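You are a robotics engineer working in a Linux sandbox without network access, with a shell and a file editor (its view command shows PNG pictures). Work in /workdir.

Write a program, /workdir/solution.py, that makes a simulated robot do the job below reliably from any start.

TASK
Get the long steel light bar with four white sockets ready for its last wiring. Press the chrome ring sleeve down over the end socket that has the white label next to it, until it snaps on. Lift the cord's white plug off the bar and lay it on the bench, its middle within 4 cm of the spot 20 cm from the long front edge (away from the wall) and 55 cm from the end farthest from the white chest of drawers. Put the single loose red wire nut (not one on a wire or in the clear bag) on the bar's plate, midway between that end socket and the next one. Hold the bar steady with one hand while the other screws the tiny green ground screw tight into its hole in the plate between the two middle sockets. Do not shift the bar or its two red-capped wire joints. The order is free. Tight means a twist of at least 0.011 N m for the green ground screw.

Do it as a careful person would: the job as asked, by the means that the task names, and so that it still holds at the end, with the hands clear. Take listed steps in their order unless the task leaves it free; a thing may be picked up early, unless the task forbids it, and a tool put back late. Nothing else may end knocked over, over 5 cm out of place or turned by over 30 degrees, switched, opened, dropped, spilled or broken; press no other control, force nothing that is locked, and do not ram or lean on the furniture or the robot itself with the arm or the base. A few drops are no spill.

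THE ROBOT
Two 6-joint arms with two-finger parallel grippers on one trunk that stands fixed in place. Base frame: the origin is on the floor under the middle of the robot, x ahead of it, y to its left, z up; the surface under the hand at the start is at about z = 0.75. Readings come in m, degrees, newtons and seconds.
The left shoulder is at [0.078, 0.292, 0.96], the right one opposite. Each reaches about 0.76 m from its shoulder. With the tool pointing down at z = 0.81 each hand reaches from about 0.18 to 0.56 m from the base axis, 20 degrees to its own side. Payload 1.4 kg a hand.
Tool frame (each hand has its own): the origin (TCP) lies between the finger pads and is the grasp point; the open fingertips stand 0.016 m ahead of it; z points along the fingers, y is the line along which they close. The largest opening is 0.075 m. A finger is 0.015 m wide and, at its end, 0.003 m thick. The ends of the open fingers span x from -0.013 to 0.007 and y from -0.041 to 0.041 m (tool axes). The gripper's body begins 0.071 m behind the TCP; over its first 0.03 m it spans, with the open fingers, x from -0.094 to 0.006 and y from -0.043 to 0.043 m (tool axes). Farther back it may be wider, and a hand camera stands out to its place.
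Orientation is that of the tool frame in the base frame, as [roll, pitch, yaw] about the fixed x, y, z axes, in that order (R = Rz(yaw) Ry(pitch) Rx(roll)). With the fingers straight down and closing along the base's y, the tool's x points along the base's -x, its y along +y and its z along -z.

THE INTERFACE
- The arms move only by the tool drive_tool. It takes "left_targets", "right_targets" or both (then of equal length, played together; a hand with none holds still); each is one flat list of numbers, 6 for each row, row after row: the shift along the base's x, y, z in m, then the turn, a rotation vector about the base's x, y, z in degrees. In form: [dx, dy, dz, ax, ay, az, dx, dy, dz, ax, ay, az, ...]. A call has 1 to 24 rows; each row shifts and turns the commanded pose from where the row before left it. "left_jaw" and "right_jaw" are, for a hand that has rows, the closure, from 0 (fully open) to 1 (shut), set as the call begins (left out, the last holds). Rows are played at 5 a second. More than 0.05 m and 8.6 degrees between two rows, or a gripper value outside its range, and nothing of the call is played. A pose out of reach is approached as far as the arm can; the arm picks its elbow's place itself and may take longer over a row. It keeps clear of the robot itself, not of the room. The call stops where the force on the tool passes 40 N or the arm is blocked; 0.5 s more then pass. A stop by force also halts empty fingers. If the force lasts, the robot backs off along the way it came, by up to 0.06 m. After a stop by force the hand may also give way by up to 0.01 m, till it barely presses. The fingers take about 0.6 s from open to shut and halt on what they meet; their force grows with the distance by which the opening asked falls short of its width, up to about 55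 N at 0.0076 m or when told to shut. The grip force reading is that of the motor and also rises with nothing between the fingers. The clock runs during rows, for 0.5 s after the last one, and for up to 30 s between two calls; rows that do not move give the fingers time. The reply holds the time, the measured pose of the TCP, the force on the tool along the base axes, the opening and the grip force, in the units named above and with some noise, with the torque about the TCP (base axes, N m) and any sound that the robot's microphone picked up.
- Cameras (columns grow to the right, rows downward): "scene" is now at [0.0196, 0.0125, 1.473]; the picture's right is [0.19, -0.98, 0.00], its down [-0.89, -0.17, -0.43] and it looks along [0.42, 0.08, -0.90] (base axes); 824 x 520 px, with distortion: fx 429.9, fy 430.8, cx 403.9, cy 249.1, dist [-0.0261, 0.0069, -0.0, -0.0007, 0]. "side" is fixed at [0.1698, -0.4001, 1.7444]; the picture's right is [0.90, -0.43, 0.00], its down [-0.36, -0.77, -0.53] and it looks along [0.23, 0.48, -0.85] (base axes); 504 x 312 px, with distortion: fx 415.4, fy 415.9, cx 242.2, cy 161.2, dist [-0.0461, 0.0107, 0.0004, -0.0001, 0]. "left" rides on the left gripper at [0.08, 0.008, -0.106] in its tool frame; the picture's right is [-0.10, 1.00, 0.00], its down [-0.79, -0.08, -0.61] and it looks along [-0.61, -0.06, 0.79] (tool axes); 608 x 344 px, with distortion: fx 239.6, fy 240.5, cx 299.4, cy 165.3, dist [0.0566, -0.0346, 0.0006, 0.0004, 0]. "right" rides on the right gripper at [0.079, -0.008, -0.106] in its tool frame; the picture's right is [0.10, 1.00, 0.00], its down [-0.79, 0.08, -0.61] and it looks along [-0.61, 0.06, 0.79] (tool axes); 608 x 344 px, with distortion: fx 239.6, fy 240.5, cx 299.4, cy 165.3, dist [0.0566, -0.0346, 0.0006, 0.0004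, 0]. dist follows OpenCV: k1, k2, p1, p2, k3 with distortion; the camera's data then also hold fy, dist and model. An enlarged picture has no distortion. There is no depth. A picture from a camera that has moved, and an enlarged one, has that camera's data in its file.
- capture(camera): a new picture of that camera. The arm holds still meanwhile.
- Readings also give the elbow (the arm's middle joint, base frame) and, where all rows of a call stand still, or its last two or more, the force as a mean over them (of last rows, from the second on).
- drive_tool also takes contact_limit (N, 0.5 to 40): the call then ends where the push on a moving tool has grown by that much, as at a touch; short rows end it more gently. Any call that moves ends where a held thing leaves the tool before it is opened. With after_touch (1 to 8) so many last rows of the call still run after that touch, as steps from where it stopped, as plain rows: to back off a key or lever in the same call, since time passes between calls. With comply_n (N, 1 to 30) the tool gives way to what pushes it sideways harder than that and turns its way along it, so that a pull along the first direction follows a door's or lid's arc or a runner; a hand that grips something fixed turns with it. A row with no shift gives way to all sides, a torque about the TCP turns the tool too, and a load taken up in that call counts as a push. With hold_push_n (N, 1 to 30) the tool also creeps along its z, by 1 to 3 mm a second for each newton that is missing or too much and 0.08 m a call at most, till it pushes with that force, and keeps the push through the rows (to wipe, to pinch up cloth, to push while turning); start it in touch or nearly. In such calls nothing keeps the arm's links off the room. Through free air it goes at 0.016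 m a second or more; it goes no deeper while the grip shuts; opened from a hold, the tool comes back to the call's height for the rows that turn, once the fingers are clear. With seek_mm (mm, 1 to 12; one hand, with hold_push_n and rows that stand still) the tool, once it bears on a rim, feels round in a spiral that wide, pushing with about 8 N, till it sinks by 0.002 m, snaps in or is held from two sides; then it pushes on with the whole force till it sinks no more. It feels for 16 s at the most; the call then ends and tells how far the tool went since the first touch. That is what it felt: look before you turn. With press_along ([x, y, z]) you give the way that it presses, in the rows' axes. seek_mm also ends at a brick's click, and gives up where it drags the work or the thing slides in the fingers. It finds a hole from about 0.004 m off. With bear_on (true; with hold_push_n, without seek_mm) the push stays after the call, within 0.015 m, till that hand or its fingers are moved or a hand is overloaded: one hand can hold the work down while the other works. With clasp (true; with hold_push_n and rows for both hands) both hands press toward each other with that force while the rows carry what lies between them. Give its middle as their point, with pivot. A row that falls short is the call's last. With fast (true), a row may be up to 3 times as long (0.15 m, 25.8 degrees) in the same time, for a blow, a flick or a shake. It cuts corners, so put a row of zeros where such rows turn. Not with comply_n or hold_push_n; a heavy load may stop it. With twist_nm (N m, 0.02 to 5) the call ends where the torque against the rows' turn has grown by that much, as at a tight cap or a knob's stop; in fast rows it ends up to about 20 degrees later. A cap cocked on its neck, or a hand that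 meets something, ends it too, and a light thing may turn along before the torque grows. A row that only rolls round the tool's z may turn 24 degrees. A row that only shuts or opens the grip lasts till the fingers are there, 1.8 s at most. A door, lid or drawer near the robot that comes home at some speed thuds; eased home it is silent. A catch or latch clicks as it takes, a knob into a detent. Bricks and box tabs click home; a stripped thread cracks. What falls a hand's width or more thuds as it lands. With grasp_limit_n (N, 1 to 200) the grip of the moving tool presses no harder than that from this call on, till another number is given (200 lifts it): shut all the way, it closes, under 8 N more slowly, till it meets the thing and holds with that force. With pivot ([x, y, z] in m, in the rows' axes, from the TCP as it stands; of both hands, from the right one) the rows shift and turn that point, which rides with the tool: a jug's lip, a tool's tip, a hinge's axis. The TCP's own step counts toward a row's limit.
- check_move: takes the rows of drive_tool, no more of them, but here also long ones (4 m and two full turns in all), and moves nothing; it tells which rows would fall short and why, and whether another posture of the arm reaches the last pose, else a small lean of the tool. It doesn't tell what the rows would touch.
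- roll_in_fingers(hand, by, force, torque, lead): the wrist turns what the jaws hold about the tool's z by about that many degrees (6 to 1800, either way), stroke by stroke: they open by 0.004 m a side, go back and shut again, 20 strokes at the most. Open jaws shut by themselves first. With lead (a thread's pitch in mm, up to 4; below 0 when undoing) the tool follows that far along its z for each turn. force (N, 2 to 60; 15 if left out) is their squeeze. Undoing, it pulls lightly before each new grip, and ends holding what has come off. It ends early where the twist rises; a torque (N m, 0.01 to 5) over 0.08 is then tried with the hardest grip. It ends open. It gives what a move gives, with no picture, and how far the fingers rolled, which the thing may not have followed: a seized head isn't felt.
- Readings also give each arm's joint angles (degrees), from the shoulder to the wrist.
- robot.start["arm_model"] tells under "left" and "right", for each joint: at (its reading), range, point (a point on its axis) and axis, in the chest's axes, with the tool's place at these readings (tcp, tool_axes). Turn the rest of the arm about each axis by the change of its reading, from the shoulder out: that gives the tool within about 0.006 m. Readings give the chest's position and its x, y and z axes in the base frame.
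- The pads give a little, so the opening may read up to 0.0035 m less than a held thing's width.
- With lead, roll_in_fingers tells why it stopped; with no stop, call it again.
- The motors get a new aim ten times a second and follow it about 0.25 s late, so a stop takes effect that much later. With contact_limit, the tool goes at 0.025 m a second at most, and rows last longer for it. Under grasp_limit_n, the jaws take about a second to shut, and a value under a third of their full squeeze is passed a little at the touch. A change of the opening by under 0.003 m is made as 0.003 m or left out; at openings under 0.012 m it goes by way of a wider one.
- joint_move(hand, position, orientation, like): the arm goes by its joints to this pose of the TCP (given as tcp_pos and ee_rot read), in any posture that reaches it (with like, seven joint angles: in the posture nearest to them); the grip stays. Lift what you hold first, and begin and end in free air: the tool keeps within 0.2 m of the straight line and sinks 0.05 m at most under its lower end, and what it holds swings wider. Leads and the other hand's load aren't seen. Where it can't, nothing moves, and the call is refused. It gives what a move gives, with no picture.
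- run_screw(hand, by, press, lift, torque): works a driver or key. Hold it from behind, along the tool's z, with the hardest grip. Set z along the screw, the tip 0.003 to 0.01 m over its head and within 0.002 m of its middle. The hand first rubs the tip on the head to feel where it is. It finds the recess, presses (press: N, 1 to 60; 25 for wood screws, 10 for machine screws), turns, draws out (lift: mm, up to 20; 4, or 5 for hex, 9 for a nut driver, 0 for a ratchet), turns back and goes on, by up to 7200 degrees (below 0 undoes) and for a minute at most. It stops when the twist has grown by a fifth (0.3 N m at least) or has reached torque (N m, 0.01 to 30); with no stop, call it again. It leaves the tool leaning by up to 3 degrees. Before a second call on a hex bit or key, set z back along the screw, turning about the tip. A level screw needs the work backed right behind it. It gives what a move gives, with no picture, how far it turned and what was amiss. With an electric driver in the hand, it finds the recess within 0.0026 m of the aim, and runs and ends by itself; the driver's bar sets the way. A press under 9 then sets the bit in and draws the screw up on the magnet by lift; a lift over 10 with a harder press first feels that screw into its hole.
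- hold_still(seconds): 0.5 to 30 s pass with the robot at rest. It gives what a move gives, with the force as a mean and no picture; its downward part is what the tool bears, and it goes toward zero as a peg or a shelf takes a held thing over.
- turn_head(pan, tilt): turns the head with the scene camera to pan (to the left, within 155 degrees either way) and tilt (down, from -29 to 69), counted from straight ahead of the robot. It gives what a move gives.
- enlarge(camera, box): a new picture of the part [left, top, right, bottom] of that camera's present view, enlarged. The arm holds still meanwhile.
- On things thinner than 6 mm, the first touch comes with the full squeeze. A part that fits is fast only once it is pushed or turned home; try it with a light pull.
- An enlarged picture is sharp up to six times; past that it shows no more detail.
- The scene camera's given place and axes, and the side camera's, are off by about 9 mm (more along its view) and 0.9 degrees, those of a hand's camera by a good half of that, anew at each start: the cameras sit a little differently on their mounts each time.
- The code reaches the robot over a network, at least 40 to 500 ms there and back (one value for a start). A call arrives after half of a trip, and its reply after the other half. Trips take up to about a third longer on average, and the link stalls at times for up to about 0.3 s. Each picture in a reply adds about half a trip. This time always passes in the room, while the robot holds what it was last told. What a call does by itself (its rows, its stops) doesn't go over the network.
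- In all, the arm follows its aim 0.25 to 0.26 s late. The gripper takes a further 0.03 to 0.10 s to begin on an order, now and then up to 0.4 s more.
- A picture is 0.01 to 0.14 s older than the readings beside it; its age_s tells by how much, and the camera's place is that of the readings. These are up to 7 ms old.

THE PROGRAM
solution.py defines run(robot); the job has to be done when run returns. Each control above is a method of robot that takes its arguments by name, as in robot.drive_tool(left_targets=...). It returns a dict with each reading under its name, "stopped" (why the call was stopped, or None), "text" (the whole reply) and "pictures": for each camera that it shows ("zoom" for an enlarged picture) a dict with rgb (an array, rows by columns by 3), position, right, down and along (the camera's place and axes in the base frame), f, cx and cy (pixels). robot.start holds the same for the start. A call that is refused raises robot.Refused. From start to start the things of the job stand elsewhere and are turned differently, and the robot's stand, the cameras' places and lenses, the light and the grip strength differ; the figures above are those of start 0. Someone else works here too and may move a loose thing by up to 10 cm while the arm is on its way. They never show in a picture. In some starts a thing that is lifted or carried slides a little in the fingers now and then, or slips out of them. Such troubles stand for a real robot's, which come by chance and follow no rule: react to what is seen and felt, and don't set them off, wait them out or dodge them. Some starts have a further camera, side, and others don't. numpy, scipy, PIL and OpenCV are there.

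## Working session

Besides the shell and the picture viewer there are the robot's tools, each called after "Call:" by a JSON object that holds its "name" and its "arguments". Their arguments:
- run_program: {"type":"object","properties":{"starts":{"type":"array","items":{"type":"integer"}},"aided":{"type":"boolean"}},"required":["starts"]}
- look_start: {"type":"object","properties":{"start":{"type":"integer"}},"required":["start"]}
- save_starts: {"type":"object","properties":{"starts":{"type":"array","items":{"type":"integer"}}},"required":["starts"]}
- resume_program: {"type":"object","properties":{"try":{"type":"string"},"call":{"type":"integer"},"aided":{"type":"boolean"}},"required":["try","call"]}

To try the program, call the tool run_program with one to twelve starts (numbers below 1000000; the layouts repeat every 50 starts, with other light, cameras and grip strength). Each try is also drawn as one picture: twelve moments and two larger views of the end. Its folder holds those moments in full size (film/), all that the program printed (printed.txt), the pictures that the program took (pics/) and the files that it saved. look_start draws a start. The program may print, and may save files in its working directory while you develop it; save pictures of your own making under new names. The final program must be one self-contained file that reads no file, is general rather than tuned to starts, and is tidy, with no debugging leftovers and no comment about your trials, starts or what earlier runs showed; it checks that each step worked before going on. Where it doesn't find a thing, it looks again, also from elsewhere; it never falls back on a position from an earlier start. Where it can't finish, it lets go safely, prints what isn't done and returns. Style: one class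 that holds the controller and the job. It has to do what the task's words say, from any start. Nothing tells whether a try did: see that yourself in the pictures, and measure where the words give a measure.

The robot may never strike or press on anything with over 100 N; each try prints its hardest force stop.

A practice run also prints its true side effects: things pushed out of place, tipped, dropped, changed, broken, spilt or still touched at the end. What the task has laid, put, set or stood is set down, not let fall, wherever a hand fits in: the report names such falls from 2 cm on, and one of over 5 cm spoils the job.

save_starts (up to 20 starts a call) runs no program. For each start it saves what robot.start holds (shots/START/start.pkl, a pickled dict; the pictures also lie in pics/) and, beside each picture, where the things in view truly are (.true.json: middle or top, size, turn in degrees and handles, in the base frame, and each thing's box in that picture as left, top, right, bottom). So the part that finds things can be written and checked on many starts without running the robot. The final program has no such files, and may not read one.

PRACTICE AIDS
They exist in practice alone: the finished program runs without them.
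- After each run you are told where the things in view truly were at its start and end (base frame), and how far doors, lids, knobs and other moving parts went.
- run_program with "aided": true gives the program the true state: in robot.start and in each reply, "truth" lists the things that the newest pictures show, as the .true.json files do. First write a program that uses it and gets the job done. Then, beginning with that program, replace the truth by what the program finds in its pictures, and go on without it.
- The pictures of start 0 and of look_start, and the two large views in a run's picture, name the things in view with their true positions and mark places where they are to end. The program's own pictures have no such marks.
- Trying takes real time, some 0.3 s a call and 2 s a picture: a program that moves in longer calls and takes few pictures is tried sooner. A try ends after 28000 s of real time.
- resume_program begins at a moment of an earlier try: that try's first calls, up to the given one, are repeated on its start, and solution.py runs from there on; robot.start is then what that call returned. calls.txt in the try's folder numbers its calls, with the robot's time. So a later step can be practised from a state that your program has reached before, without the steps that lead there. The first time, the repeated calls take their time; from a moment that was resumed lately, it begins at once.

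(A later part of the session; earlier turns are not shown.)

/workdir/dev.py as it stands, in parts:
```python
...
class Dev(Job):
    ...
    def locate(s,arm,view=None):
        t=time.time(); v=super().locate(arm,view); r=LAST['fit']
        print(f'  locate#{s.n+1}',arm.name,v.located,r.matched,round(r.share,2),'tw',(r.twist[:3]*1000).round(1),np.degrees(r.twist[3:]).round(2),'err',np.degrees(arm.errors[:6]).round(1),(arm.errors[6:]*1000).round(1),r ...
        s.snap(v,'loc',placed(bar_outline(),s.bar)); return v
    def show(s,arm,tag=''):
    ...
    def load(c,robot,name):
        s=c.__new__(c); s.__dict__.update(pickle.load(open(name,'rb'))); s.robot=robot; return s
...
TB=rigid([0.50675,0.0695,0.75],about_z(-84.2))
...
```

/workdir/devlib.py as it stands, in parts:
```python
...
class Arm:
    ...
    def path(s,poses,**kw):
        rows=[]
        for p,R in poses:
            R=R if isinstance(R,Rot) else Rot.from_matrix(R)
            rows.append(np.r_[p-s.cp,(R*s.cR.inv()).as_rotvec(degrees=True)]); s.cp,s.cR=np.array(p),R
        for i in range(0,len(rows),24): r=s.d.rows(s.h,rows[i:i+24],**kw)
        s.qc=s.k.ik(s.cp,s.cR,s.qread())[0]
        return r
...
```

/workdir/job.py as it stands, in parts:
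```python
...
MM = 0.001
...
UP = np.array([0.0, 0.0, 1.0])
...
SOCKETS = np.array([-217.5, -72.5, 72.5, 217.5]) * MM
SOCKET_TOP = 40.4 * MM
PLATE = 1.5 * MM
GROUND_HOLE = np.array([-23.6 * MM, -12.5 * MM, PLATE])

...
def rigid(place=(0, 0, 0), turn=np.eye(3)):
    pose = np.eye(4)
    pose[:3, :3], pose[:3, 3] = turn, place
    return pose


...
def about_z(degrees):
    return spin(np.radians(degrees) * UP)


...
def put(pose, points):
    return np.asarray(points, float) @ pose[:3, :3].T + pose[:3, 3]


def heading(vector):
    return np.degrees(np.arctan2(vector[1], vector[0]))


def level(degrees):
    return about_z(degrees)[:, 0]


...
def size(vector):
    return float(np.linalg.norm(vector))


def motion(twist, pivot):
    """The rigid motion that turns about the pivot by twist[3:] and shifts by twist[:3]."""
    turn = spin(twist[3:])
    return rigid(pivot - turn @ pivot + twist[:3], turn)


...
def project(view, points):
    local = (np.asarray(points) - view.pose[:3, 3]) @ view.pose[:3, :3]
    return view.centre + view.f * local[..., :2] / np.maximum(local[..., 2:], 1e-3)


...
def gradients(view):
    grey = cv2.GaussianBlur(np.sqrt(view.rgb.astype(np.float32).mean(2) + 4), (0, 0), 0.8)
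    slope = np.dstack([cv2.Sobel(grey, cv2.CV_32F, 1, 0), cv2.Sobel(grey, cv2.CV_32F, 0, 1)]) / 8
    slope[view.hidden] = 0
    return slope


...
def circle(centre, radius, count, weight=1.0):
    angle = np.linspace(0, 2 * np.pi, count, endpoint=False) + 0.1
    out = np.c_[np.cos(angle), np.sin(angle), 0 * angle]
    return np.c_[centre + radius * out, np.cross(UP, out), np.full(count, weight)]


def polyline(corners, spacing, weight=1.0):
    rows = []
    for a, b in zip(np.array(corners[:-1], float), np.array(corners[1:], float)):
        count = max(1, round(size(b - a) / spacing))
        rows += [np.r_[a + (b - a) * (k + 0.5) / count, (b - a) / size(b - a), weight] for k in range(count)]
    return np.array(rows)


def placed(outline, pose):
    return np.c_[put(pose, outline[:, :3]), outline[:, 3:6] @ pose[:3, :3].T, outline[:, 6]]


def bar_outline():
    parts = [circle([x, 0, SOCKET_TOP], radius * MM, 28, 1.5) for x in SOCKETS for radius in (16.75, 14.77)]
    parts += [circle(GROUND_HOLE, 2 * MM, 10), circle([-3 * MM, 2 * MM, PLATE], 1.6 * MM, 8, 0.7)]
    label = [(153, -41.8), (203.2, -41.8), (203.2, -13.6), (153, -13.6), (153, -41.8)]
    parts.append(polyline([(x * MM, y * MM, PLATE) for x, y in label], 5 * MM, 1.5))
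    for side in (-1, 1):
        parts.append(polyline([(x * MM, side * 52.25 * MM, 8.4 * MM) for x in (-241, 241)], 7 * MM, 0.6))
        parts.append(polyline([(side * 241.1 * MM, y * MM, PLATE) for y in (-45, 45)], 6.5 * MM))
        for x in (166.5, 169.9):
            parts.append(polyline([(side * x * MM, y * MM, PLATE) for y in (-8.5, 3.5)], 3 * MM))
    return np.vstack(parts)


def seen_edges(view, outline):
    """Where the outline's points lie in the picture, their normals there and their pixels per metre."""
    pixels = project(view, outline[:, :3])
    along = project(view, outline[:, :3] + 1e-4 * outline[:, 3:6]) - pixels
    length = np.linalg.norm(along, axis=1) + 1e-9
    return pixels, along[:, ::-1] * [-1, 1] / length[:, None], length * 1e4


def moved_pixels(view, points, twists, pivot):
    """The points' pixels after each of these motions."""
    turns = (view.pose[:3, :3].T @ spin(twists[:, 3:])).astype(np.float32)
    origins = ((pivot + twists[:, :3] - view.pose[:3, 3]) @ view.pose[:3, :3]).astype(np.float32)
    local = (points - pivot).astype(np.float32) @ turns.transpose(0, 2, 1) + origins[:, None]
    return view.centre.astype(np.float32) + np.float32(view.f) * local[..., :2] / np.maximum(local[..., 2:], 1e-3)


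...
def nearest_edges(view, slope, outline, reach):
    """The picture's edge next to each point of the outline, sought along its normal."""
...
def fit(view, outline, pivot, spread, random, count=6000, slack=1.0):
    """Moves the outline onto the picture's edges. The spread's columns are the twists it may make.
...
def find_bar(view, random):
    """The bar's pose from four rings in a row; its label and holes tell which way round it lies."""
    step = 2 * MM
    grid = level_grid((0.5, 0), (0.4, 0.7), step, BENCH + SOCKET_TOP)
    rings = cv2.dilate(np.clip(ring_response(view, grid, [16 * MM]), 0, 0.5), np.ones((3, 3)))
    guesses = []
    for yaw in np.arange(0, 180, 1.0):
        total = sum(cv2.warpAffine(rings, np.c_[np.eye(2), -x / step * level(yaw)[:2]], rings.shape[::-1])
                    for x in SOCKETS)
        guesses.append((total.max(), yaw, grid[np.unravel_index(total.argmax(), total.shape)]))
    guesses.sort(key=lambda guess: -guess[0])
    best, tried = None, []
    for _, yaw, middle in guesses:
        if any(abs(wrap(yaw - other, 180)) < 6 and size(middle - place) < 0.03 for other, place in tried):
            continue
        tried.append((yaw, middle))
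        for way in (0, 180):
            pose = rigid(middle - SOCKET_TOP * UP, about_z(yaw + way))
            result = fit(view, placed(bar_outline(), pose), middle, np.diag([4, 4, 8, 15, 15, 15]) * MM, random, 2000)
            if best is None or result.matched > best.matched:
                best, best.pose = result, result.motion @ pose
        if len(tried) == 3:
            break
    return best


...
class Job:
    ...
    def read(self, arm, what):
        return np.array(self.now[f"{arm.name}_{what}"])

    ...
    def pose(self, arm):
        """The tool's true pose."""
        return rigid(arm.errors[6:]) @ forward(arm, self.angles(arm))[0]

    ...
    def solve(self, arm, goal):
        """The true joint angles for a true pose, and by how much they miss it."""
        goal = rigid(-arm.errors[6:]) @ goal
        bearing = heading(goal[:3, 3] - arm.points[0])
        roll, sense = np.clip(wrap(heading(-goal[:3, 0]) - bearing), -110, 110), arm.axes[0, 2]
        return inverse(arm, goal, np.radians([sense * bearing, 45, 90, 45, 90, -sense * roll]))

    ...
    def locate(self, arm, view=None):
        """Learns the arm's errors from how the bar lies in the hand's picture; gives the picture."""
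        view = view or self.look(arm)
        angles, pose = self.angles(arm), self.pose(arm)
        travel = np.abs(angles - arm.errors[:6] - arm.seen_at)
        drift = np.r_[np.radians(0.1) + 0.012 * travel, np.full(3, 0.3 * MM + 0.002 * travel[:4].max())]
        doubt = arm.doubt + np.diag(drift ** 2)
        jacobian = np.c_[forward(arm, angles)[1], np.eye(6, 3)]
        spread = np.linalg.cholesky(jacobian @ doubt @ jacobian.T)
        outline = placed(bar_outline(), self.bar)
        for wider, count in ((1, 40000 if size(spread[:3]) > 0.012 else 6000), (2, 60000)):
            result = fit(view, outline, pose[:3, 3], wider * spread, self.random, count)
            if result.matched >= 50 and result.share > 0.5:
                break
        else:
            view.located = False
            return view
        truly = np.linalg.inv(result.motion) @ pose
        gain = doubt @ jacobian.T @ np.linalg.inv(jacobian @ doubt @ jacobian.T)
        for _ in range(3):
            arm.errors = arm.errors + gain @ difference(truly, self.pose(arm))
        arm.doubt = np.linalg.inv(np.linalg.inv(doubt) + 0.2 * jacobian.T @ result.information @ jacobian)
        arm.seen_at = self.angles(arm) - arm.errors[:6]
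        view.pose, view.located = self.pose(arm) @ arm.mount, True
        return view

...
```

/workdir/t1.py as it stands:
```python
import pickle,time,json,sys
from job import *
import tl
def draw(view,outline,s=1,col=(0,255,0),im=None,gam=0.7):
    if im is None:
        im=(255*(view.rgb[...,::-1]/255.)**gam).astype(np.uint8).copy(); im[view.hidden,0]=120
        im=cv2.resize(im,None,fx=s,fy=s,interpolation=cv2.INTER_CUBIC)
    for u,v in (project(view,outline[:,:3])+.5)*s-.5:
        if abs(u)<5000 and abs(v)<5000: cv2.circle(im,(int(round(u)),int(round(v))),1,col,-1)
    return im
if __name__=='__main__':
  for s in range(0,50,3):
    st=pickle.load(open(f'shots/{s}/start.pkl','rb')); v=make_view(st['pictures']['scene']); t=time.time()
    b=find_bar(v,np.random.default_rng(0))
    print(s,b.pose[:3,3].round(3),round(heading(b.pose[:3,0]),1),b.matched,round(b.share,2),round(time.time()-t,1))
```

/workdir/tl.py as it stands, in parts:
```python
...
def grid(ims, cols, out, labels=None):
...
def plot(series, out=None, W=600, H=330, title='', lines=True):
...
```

View /workdir/v/a.png

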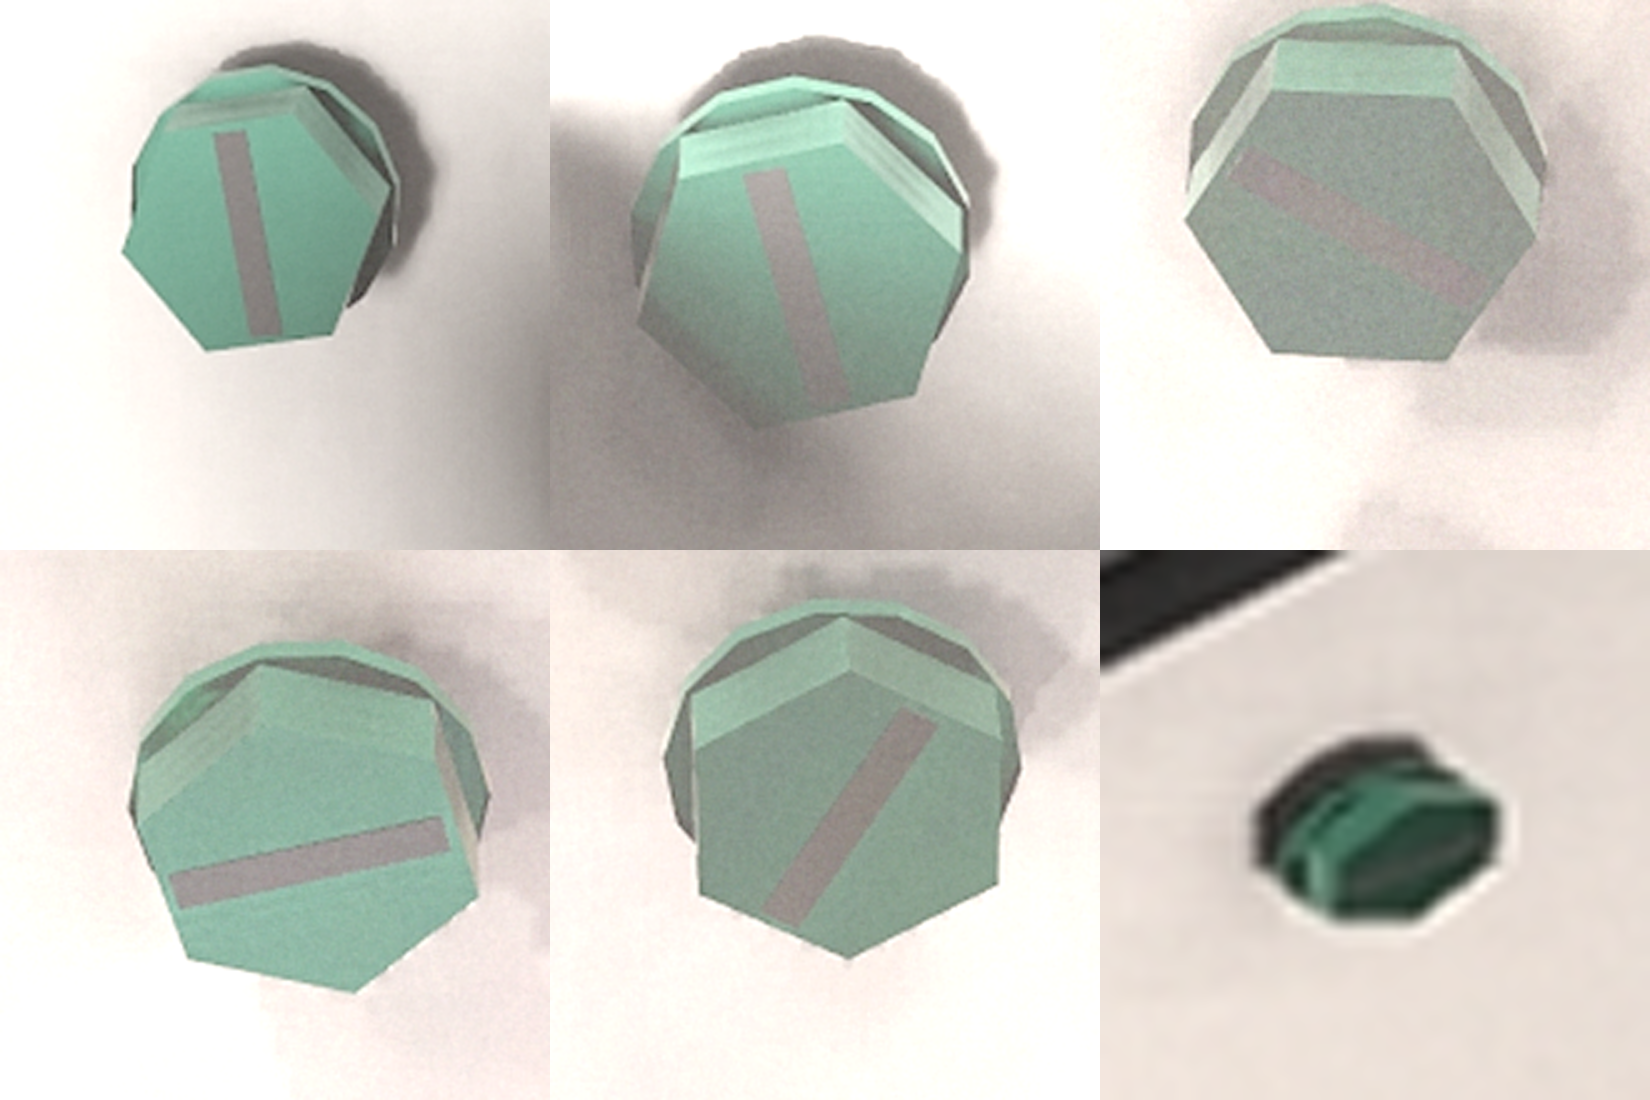

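```bash
cd /workdir; cat > ba2.py <<'EOF'
from dev import *
from tl import grid
import glob
P=dict(H=40.4,Rf=17.2,Rn=16.75,Ri=14.77,Rin=14.77,Rw=17.5,Rb=17.5,Wi=52.,Wo=53.,F=8.4,Wfi=52.,Wfo=53.,L=241.1,hu=-23.6,hv=-12.5,hr=2.,gu=-3.,gv=2.,gr=1.6,l0=153.,l1=203.2,m0=-41.8,m1=-13.6,su=168.2,sw=1.7)
def model(P,eye):
    parts=[];ids=[];keep=[]
    def add(n,p,k=None): parts.append(p); ids.extend([n]*len(p)); keep.append(np.ones(len(p),bool) if k is None else np.broadcast_to(k,len(p)))
    def line(a,b,n,w): 
        a=np.array(a,float)*MM;b=np.array(b,float)*MM; t=(np.arange(n)+.5)/n
        return np.c_[a+(b-a)*t[:,None],np.tile((b-a)/size(b-a),(n,1)),np.full(n,w)]
    for x in SOCKETS:
        c=np.array([x,0,0]); e=(eye-c)*[1,1,0]; d=size(e); 
        near=(circle(np.zeros(3),1,28)[:,:3]@e)>0.0175
        add('Rf',circle(c+P['H']*MM*UP,P['Rf']*MM,28,1.5),~near); add('Rn',circle(c+P['H']*MM*UP,P['Rn']*MM,28,1.),near)
        add('Ri',circle(c+P['H']*MM*UP,P['Ri']*MM,28,1.5),~near); add('Rin',circle(c+P['H']*MM*UP,P['Rin']*MM,28,1.5),near)
        add('Rb',circle(c+1.5*MM*UP,P['Rb']*MM,28,1),near)
        for s in(-1,1):
            q=c/MM+P['Rw']*level(heading(e)+s*np.degrees(np.arccos(min(1,0.0175/d))))
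            add('Rw',line(q+[0,0,8],q+[0,0,38],6,1.5),d>0.025)
    add('hole',circle(np.array([P['hu'],P['hv'],1.5])*MM,P['hr']*MM,10)); add('hole2',circle(np.array([P['gu'],P['gv'],1.5])*MM,P['gr']*MM,8,.7))
    c=[(P['l0'],P['m0'],1.5),(P['l1'],P['m0'],1.5),(P['l1'],P['m1'],1.5),(P['l0'],P['m1'],1.5)]
    for i in range(4): add('label',line(c[i],c[(i+1)%4],10 if i%2==0 else 6,1.5))
    for s in(-1,1):
        out=eye[1]*s>0.0525
        add('Wi_sil' if out else 'Wi',line((-241,s*P['Wi'],P['F']),(241,s*P['Wi'],P['F']),60,.5))
        add('Wo' if out else 'Wo_sil',line((-238,s*P['Wo'],P['F']),(238,s*P['Wo'],P['F']),60,.5))
        add('Wfi',line((-241,s*P['Wfi'],1.5),(241,s*P['Wfi'],1.5),60,.4),not out)
        add('Wfo',line((-241,s*P['Wfo'],0),(241,s*P['Wfo'],0),60,.4),out)
        add('end',line((s*P['L'],-45,1.5),(s*P['L'],45,1.5),14,1))
        for t in(-1,1): add('slot',line((s*P['su']+t*P['sw'],-8.5,1.5),(s*P['su']+t*P['sw'],3.5,1.5),4,1))
    O=np.vstack(parts); keep=np.concatenate(keep)
    sight=eye-O[:,:3]; top=(0.0404-O[:,2])/sight[:,2]
    for x in SOCKETS:
        rel=np.array([x,0])-O[:,:2]; t=np.clip((rel*sight[:,:2]).sum(1)/(sight[:,:2]**2).sum(1),0,np.maximum(top,0))
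        keep&=~((np.linalg.norm(rel-t[:,None]*sight[:,:2],axis=1)<0.0165)&(O[:,2]<0.039))
    return O,np.array(ids),keep
if __name__=='__main__':
  groups=[]
  for run,bar in(('011',rigid([.5204,.0828,.75],about_z(-83.15))),('012',rigid([.5202,.0827,.75],about_z(-83.161))),('013',pickle.load(open('runs/013_start0/state.pkl','rb'))['bar'])):
    fs=sorted(glob.glob(f'runs/{run}_start0/d*.pkl'))
    for i,f in enumerate(fs):
        if 'loc' in f:
            vs=[pickle.load(open(f,'rb'))]
            if i+1<len(fs) and 'hole' in fs[i+1]: vs.append(pickle.load(open(fs[i+1],'rb')))
            for v in vs: v.pose=np.linalg.inv(bar)@v.pose; v.slope=gradients(v)
            groups.append(Record(name=run+f[-12:-8],vs=vs,piv=put(vs[0].pose,[0,0,.12])))
  rng=np.random.default_rng(0); sp=np.diag([.002,.002,.002,.012,.012,.012]); free=list(P)
  for rnd in range(3):
    for g in groups:
        O,ids,k=model(P,g.vs[0].pose[:3,3]); r=_f=job.fit(g.vs[0],O[k],g.piv,sp,rng); g.r=r
        for v in g.vs: v.pose=np.linalg.inv(r.motion)@v.pose
    for rad in (2.5,2,2,1.5,1.5,1.5):
        n=len(free)+6*len(groups); H=np.eye(n); H[len(free):]*=1/.003**2; b=np.zeros(n); stats={}
        for gi,g in enumerate(groups):
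            eye=g.vs[0].pose[:3,3]; O,ids,k=model(P,eye); D=[model({**P,f:P[f]+.1},eye)[0][k] for f in free]; O=O[k]; ids=ids[k]
            idx=np.r_[np.arange(len(free)),len(free)+6*gi+np.arange(6)]
            for v in g.vs:
                e,nn,ok,vis=nearest_edges(v,v.slope,O,rad)
                if ok.sum()<5: continue
                r=((moved_pixels(v,O[ok,:3],np.vstack([np.zeros(6),1e-3*np.eye(6)]),g.piv)-e[ok])*nn[ok]).sum(2)
                p0=project(v,O[ok,:3]); Jp=[((project(v,d[ok,:3])-p0)*nn[ok]).sum(1)/.1 for d in D]
                J=np.c_[np.array(Jp).T,(r[1:]-r[0]).T/1e-3]; W=O[ok,6]/(1+(r[0]/(rad/3))**2)/.5
                H[np.ix_(idx,idx)]+=J.T@(J*W[:,None]); b[idx]+=J.T@(W*r[0])
                for i in set(ids): s=stats.setdefault(i,[0,0]); s[0]+=(abs(r[0][ids[ok]==i])<.7).sum(); s[1]+=(ids[vis]==i).sum()
        dx=-np.linalg.solve(H,b)
        for f,d in zip(free,dx): P[f]+=d
        for gi,g in enumerate(groups):
            for v in g.vs: v.pose=np.linalg.inv(motion(dx[len(free)+6*gi:][:6],g.piv))@v.pose
    print({k:round(float(x),2) for k,x in P.items()}); print({str(k):round(float(a/b),2) for k,(a,b) in stats.items()})
    print([(g.name,g.r.matched,round(float(g.r.share),2),round(size(g.r.twist[:3])*1000,1)) for g in groups])
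  pickle.dump((P,{g.name:g.vs[0].pose for g in groups}),open('ba2.pkl','wb'))
  sel=[g for g in groups if g.name in('012d004','012d006','013d020','013d022')]
  ims=[]
  for g in sel:
    v=g.vs[0]; v.hidden[:]=False; O,ids,k=model(P,v.pose[:3,3]); ims.append(draw(v,O[k],1.6))
  grid(ims,2,'v/a.png')
EOF
time python3 ba2.py
```

```text
{'H': 40.29, 'Rf': 17.11, 'Rn': 16.49, 'Ri': 14.87, 'Rin': 14.66, 'Rw': 17.09, 'Rb': 16.38, 'Wi': 52.08, 'Wo': 52.51, 'F': 8.26, 'Wfi': 51.85, 'Wfo': 52.1, 'L': 240.95, 'hu': -23.52, 'hv': -12.54, 'hr': 1.98, 'gu': -2.38, 'gv': 1.82, 'gr': 1.51, 'l0': 153.24, 'l1': 204.01, 'm0': -41.94, 'm1': -13.45, 'su': 167.7, 'sw': 1.9}
{'Ri': 0.63, 'Rin': 0.78, 'label': 0.9, 'slot': 0.74, 'Wo_sil': 0.62, 'Wo': 0.63, 'Wi_sil': 0.26, 'Rn': 0.43, 'hole2': 0.85, 'Wfi': 0.65, 'Rf': 0.58, 'Rw': 0.55, 'Rb': 0.18, 'end': 0.78, 'Wfo': 0.61, 'hole': 0.62, 'Wi': 0.75}
[('011d002', 350, 0.61, 2.1), ('011d003', 204, 0.6, 0.6), ('011d004', 136, 0.58, 2.6), ('011d006', 110, 0.54, 1.8), ('012d001', 274, 0.49, 0.6), ('012d002', 346, 0.61, 0.3), ('012d003', 242, 0.44, 0.5), ('012d004', 104, 0.55, 2.7), ('012d006', 97, 0.61, 1.4), ('013d001', 285, 0.5, 0.6), ('013d002', 351, 0.62, 0.2), ('013d003', 276, 0.5, 1.5), ('013d005', 214, 0.54, 0.4), ('013d007', 138, 0.78, 0.8), ('013d009', 259, 0.54, 1.0), ('013d011', 185, 0.42, 0.3), ('013d013', 135, 0.55, 0.5), ('013d016', 95, 0.48, 1.1), ('013d018', 107, 0.61, 0.3), ('013d020', 72, 0.59, 2.1), ('013d022', 88, 0.57, 1.5), ('013d024', 156, 0.46, 4.4)]
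{'H': 40.5, 'Rf': 17.03, 'Rn': 16.45, 'Ri': 14.85, 'Rin': 14.64, 'Rw': 17.07, 'Rb': 16.38, 'Wi': 52.23, 'Wo': 52.23, 'F': 8.32, 'Wfi': 51.97, 'Wfo': 51.96, 'L': 241.03, 'hu': -23.41, 'hv': -12.58, 'hr': 1.95, 'gu': -2.3, 'gv': 1.74, 'gr': 1.43, 'l0': 153.58, 'l1': 204.33, 'm0': -41.88, 'm1': -13.39, 'su': 167.85, 'sw': 1.92}
{'Ri': 0.64, 'Rin': 0.76, 'label': 0.89, 'slot': 0.81, 'Wo_sil': 0.83, 'Wo': 0.65, 'Wi_sil': 0.64, 'Rn': 0.46, 'hole2': 0.85, 'Wfi': 0.66, 'Rf': 0.56, 'Rw': 0.55, 'end': 0.78, 'Wfo': 0.67, 'hole': 0.51, 'Wi': 0.83}
[('011d002', 400, 0.74, 0.4), ('011d003', 219, 0.71, 0.2), ('011d004', 153, 0.69, 0.0), ('011d006', 137, 0.71, 0.1), ('012d001', 332, 0.63, 0.2), ('012d002', 405, 0.76, 0.0), ('012d003', 330, 0.64, 0.1), ('012d004', 115, 0.7, 0.3), ('012d006', 97, 0.66, 0.3), ('013d001', 335, 0.64, 0.1), ('013d002', 409, 0.77, 0.0), ('013d003', 343, 0.68, 0.3), ('013d005', 242, 0.66, 0.4), ('013d007', 141, 0.8, 0.6), ('013d009', 277, 0.62, 0.1), ('013d011', 225, 0.55, 0.1), ('013d013', 139, 0.6, 1.1), ('013d016', 104, 0.57, 0.2), ('013d018', 108, 0.67, 0.2), ('013d020', 69, 0.63, 0.8), ('013d022', 108, 0.74, 0.2), ('013d024', 193, 0.64, 3.5)]
{'H': 40.54, 'Rf': 16.96, 'Rn': 16.45, 'Ri': 14.84, 'Rin': 14.66, 'Rw': 17.06, 'Rb': 16.38, 'Wi': 52.23, 'Wo': 52.23, 'F': 8.29, 'Wfi': 51.96, 'Wfo': 51.96, 'L': 241.04, 'hu': -23.39, 'hv': -12.62, 'hr': 1.95, 'gu': -2.3, 'gv': 1.72, 'gr': 1.42, 'l0': 153.61, 'l1': 204.4, 'm0': -41.87, 'm1': -13.4, 'su': 167.85, 'sw': 1.92}
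{'Ri': 0.62, 'Rin': 0.77, 'label': 0.89, 'slot': 0.8, 'Wo_sil': 0.84, 'Wo': 0.65, 'Wi_sil': 0.63, 'Rn': 0.46, 'hole2': 0.82, 'Wfi': 0.66, 'Rf': 0.55, 'Rw': 0.54, 'end': 0.78, 'Wfo': 0.67, 'hole': 0.51, 'Wi': 0.84}
[('011d002', 414, 0.77, 0.1), ('011d003', 242, 0.78, 0.1), ('011d004', 164, 0.74, 0.0), ('011d006', 140, 0.73, 0.1), ('012d001', 346, 0.66, 0.0), ('012d002', 408, 0.77, 0.0), ('012d003', 337, 0.66, 0.0), ('012d004', 119, 0.73, 0.0), ('012d006', 102, 0.7, 0.0), ('013d001', 345, 0.65, 0.1), ('013d002', 414, 0.78, 0.0), ('013d003', 354, 0.7, 0.3), ('013d005', 243, 0.66, 0.3), ('013d007', 165, 0.93, 0.2), ('013d009', 274, 0.62, 0.3), ('013d011', 241, 0.59, 0.2), ('013d013', 151, 0.66, 0.1), ('013d016', 120, 0.66, 0.2), ('013d018', 123, 0.76, 0.2), ('013d020', 83, 0.75, 0.1), ('013d022', 117, 0.8, 0.1), ('013d024', 206, 0.68, 0.0)]
real	0m50.871s
user	0m52.566s
sys	0m1.440s
```

View /workdir/v/a.png

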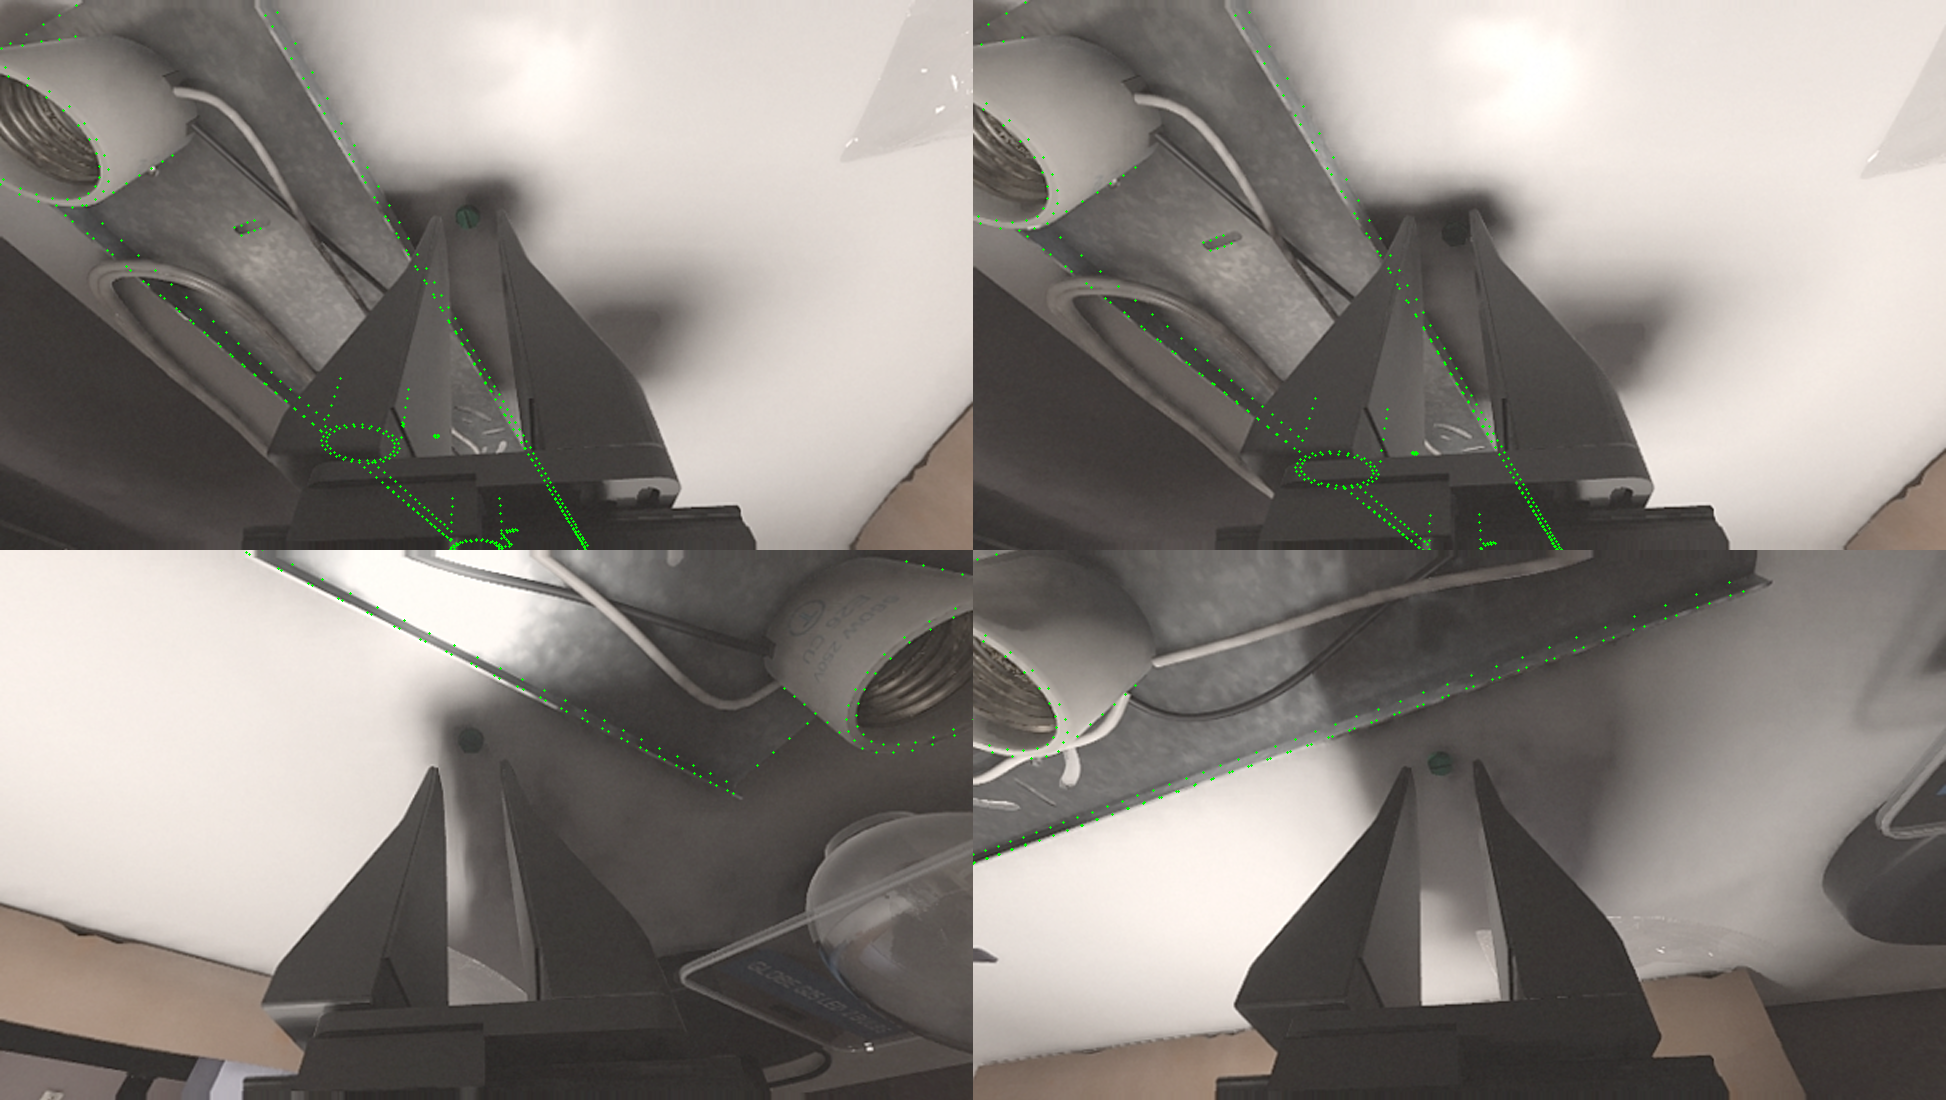

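```bash
cd /workdir; python3 - <<'EOF'
s=open('job.py').read()
a=s.index("def bar_outline("); b=s.index("def seen_edges(")
s=s[:a]+'''def facing(outline, centre, eye):
    """Which points of a circle lie on the side that is turned to the eye."""
    return ((outline[:, :2] - centre[:2]) * (eye[:2] - outline[:, :2])).sum(1) > 0


def wall_lines(foot, radius, heights, eye, weight):
    """The two outermost lines of an upright cylinder, as seen from the eye."""
    half = np.degrees(np.arccos(min(1, radius / size((eye - foot)[:2]))))
    return [polyline([foot + radius * level(heading(eye - foot) + side * half) + z * UP for z in heights], 5 * MM, weight)
            for side in (-1, 1)]


def bar_outline(pose, view):
    """The edges of the bar that the camera can see."""
    eye, parts = put(np.linalg.inv(pose), view.pose[:3, 3]), []
    for x in SOCKETS:
        top = np.array([x, 0, SOCKET_TOP])
        far, near = circle(top, 17 * MM, 28, 1.5), circle(top, 16.45 * MM, 28)
        parts += [far[~facing(far, top, eye)], near[facing(near, top, eye)], circle(top, 14.75 * MM, 28, 1.5)]
        parts += wall_lines(top * [1, 1, 0], 17.05 * MM, (8 * MM, 38 * MM), eye, 1.5)
    parts += [circle(GROUND_HOLE, 1.95 * MM, 10), circle([-2.3 * MM, 1.7 * MM, PLATE], 1.45 * MM, 8, 0.7)]
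    label = [LABEL + [x * 25.4 * MM, y * 14.25 * MM, 0] for x, y in ((-1, -1), (1, -1), (1, 1), (-1, 1), (-1, -1))]
    parts.append(polyline(label, 5 * MM, 1.5))
    for side in (-1, 1):
        foot = 0 if side * eye[1] > 52 * MM else PLATE
        for y, z, weight in ((52.2 * MM, 8.3 * MM, 0.9), (52 * MM, foot, 0.4)):
            parts.append(polyline([(x * MM, side * y, z) for x in (-241, 241)], 8 * MM, weight))
        parts.append(polyline([(side * 241 * MM, y * MM, PLATE) for y in (-45, 45)], 6.5 * MM))
        for x in (166, 169.7):
            parts.append(polyline([(side * x * MM, y * MM, PLATE) for y in (-8.5, 3.5)], 3 * MM))
    outline = np.vstack(parts)
    for x in SOCKETS:
        sight, socket = eye - outline[:, :3], [x, 0] - outline[:, :2]
        nearest = np.clip((socket * sight[:, :2]).sum(1) / (sight[:, :2] ** 2).sum(1),
                          0, np.maximum((SOCKET_TOP - outline[:, 2]) / sight[:, 2], 0))
        clear = np.linalg.norm(socket - nearest[:, None] * sight[:, :2], axis=1) > 16.5 * MM
        outline = outline[clear | (outline[:, 2] > SOCKET_TOP - MM)]
    return placed(outline, pose)


def screw_outline(pose, view):
    """The edges of the screw's hexagon head and washer; the pose is that of the middle of its top."""
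    eye = put(np.linalg.inv(pose), view.pose[:3, 3])
    corners = [HEAD_CORNER * level(angle) for angle in range(30, 400, 60)]
    foot = polyline([corner - HEAD_SIDE * UP for corner in corners], 0.6 * MM, 0.5)
    washer = circle(-HEAD_HEIGHT * UP, WASHER, 48)
    turned_to_eye = (np.cross(foot[:, 3:6], UP) * (eye - foot[:, :3])).sum(1) > 0.2 * size(eye)
    return placed(np.vstack([polyline(corners, 0.6 * MM), foot[turned_to_eye],
                             washer[facing(washer, np.zeros(3), eye)]]), pose)


'''+s[b:]
s=s.replace("SOCKET_TOP = 40.4 * MM","SOCKET_TOP = 40.5 * MM").replace("GROUND_HOLE = np.array([-23.6 * MM, -12.5 * MM, PLATE])","""GROUND_HOLE = np.array([-23.4 * MM, -12.6 * MM, PLATE])
LABEL = np.array([179 * MM, -27.65 * MM, PLATE])

# The screw.
SCREW_HEIGHT = 6 * MM
HEAD_CORNER = 4.6 * MM
HEAD_SIDE = 2.7 * MM
HEAD_HEIGHT = 3.4 * MM
WASHER = 4.6 * MM""")
s=s.replace("placed(bar_outline(), pose)","bar_outline(pose, view)").replace("placed(bar_outline(), self.bar)","bar_outline(self.bar, view)")
open('job.py','w').write(s)
s=open('dev.py').read()
s=s.replace("placed(bar_outline(),s.bar)","bar_outline(s.bar,v)")
open('dev.py','w').write(s)
EOF
cat > t5.py <<'EOF'
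from dev import *
from tl import grid
import itertools
P,poses=pickle.load(open('ba2.pkl','rb')); rng=np.random.default_rng(0)
S=put(np.linalg.inv(TB),[.57,.22,.756]); print(S)
views=[]
for run,n in (('013',17),('013',19),('013',21),('013',23),('013',25),('011',5),('011',7),('012',5)):
    v=pickle.load(open(f'runs/{run}_start0/d{n:03d}_screw.pkl','rb')); v.pose=poses[f'{run}d{n-1:03d}']; views.append(v)
def screwfit(v,pose):
    best=None
    for yaw in (0,20,40):
        p=pose@rigid(turn=about_z(yaw)); r=job.fit(v,screw_outline(p,v),p[:3,3],np.diag([.002,.002,.002,.01,.01,.2]),rng,3000,1.5)
        r.pose=r.motion@p
        if best is None or r.matched>best.matched: best=r
    return best
rs=[screwfit(v,rigid(S)) for v in views]
def refit(): 
    out=[job.fit(v,screw_outline(r.pose,v),r.pose[:3,3],np.diag([.002,.002,.002,.002,.002,.2]),rng,0,1.) for v,r in zip(views,rs)]
    for o,r in zip(out,rs): o.pose=o.motion@r.pose
    return out
for it in range(2):
  for name,vals in(('HEAD_HEIGHT',np.arange(2.6,4.2,.1)),('WASHER',np.arange(4.3,4.9,.04)),('HEAD_SIDE',np.arange(2.2,3.4,.1))):
    sc=[]
    for x in vals: setattr(job,name,x*MM); sc.append(sum(o.matched for o in refit()[:5]))
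    setattr(job,name,vals[np.argmax(sc)]*MM); print(name,vals[np.argmax(sc)],sc); rs=refit()
for v,r in zip(views,rs): print((r.pose[:3,3]*1000).round(2),round(heading(r.pose[:3,0]),1),r.matched,round(r.share,2),'dist',round(size(v.pose[:3,3]-r.pose[:3,3])*1000,1))
grid([draw(v,screw_outline(r.pose,v),2,gam=.5)[100:600,360:860] for v,r in zip(views,rs)],4,'v/a.png')
EOF
time python3 t5.py
```

```text
[-0.1433  0.0781  0.006 ]
HEAD_HEIGHT 2.8000000000000003 [265, 280, 286, 284, 264, 250, 256, 264, 279, 275, 272, 268, 250, 242, 240, 245]
WASHER 4.66 [252, 250, 249, 246, 242, 254, 274, 279, 291, 296, 288, 261, 247, 255, 262, 268]
HEAD_SIDE 2.6000000000000005 [255, 248, 262, 316, 328, 300, 257, 260, 266, 270, 268, 271]
HEAD_HEIGHT 2.6 [350, 349, 326, 311, 301, 290, 311, 333, 341, 317, 305, 295, 305, 300, 291, 288]
WASHER 4.7 [296, 297, 300, 293, 288, 290, 276, 282, 311, 346, 364, 346, 322, 295, 287, 303]
HEAD_SIDE 2.6000000000000005 [296, 293, 309, 364, 365, 318, 300, 302, 308, 316, 317, 314]
[-145.17   80.18    0.6 ] -5.9 69 0.78 dist 199.2
[-145.04   79.83    3.1 ] -5.8 75 0.86 dist 148.5
[-143.72   80.89    2.51] -6.1 80 0.91 dist 142.1
[-143.16   81.14    2.8 ] -6.0 66 0.76 dist 143.1
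[-140.81   79.76    1.33] -5.8 75 0.86 dist 142.0
[-140.4    77.77    1.12] -6.4 73 0.84 dist 172.6
[-140.73   77.73    1.58] 54.1 78 0.89 dist 156.6
[-140.75   77.47    1.44] 54.0 72 0.83 dist 147.3
real	0m11.154s
user	0m11.027s
sys	0m0.441s
```

View /workdir/v/a.png

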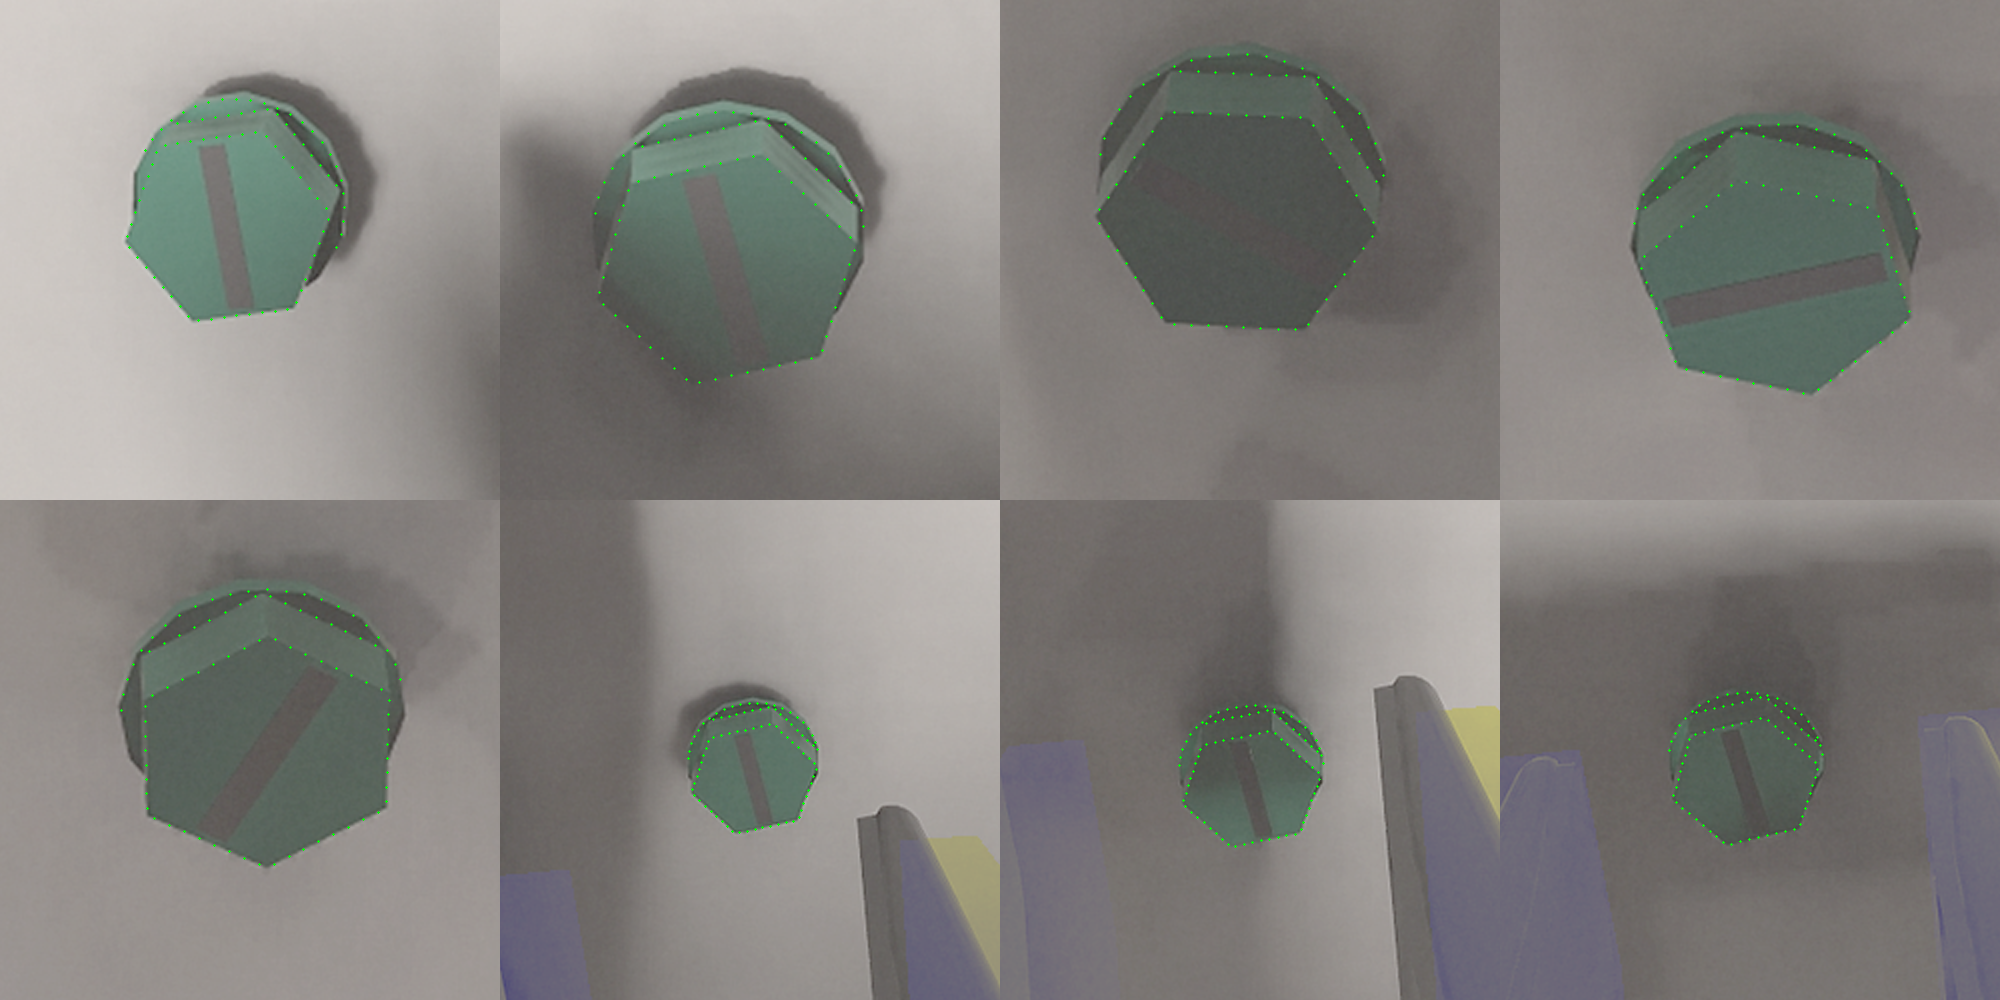

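```bash
cd /workdir; cat >> t5.py <<'EOF'
A=[];b=[]
for v,r in zip(views,rs):
    o=v.pose[:3,3]; d=r.pose[:3,3]-o; A.append(np.c_[np.eye(3),-d]); b.append(o)
x=np.linalg.lstsq(np.vstack(A),np.concatenate(b),rcond=None)[0]; print(x[:3]*1000,x[3],4.6*x[3])
for v,r in zip(views,rs): print((v.pose[:3,3]+x[3]*(r.pose[:3,3]-v.pose[:3,3])-x[:3])*1000)
EOF
python3 t5.py | tail -9
```

```text
[-143.1928   78.5682    6.0136] 0.9686089663611623 4.455601245261346
[-0.0853 -0.1089  0.2891]
[0.16   0.3332 1.1909]
[0.2138 0.0732 0.2756]
[-0.9463 -0.0361  0.311 ]
[ 0.1485 -0.0421 -1.0288]
[ 0.2704 -0.0333 -0.1642]
[-0.0231  0.0136 -0.2783]
[ 0.262  -0.1996 -0.5953]
```

```bash
cd /workdir
python3 - <<'EOF'
import sys; sys.path.insert(0,'/workdir')
from tl import *
log=pickle.load(open('/workdir/runs/010_start0/log.pkl','rb'))
qc=np.array([l[1] for l in log]); q=np.array([l[2] for l in log]); n=np.arange(len(q))
ims=[plot([(n,qc[:,j]),(n,q[:,j])],title=f'joint {j} cmd blue, read red') for j in range(6)]
cp=np.array([l[4] for l in log])*1000; p=np.array([l[5] for l in log])*1000
ims+=[plot([(n,cp[:,j]),(n,p[:,j])],title='xyz'[j]) for j in range(3)]
grid(ims,3,'/workdir/v/a.png')
EOF
```

```text
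(no output)
```

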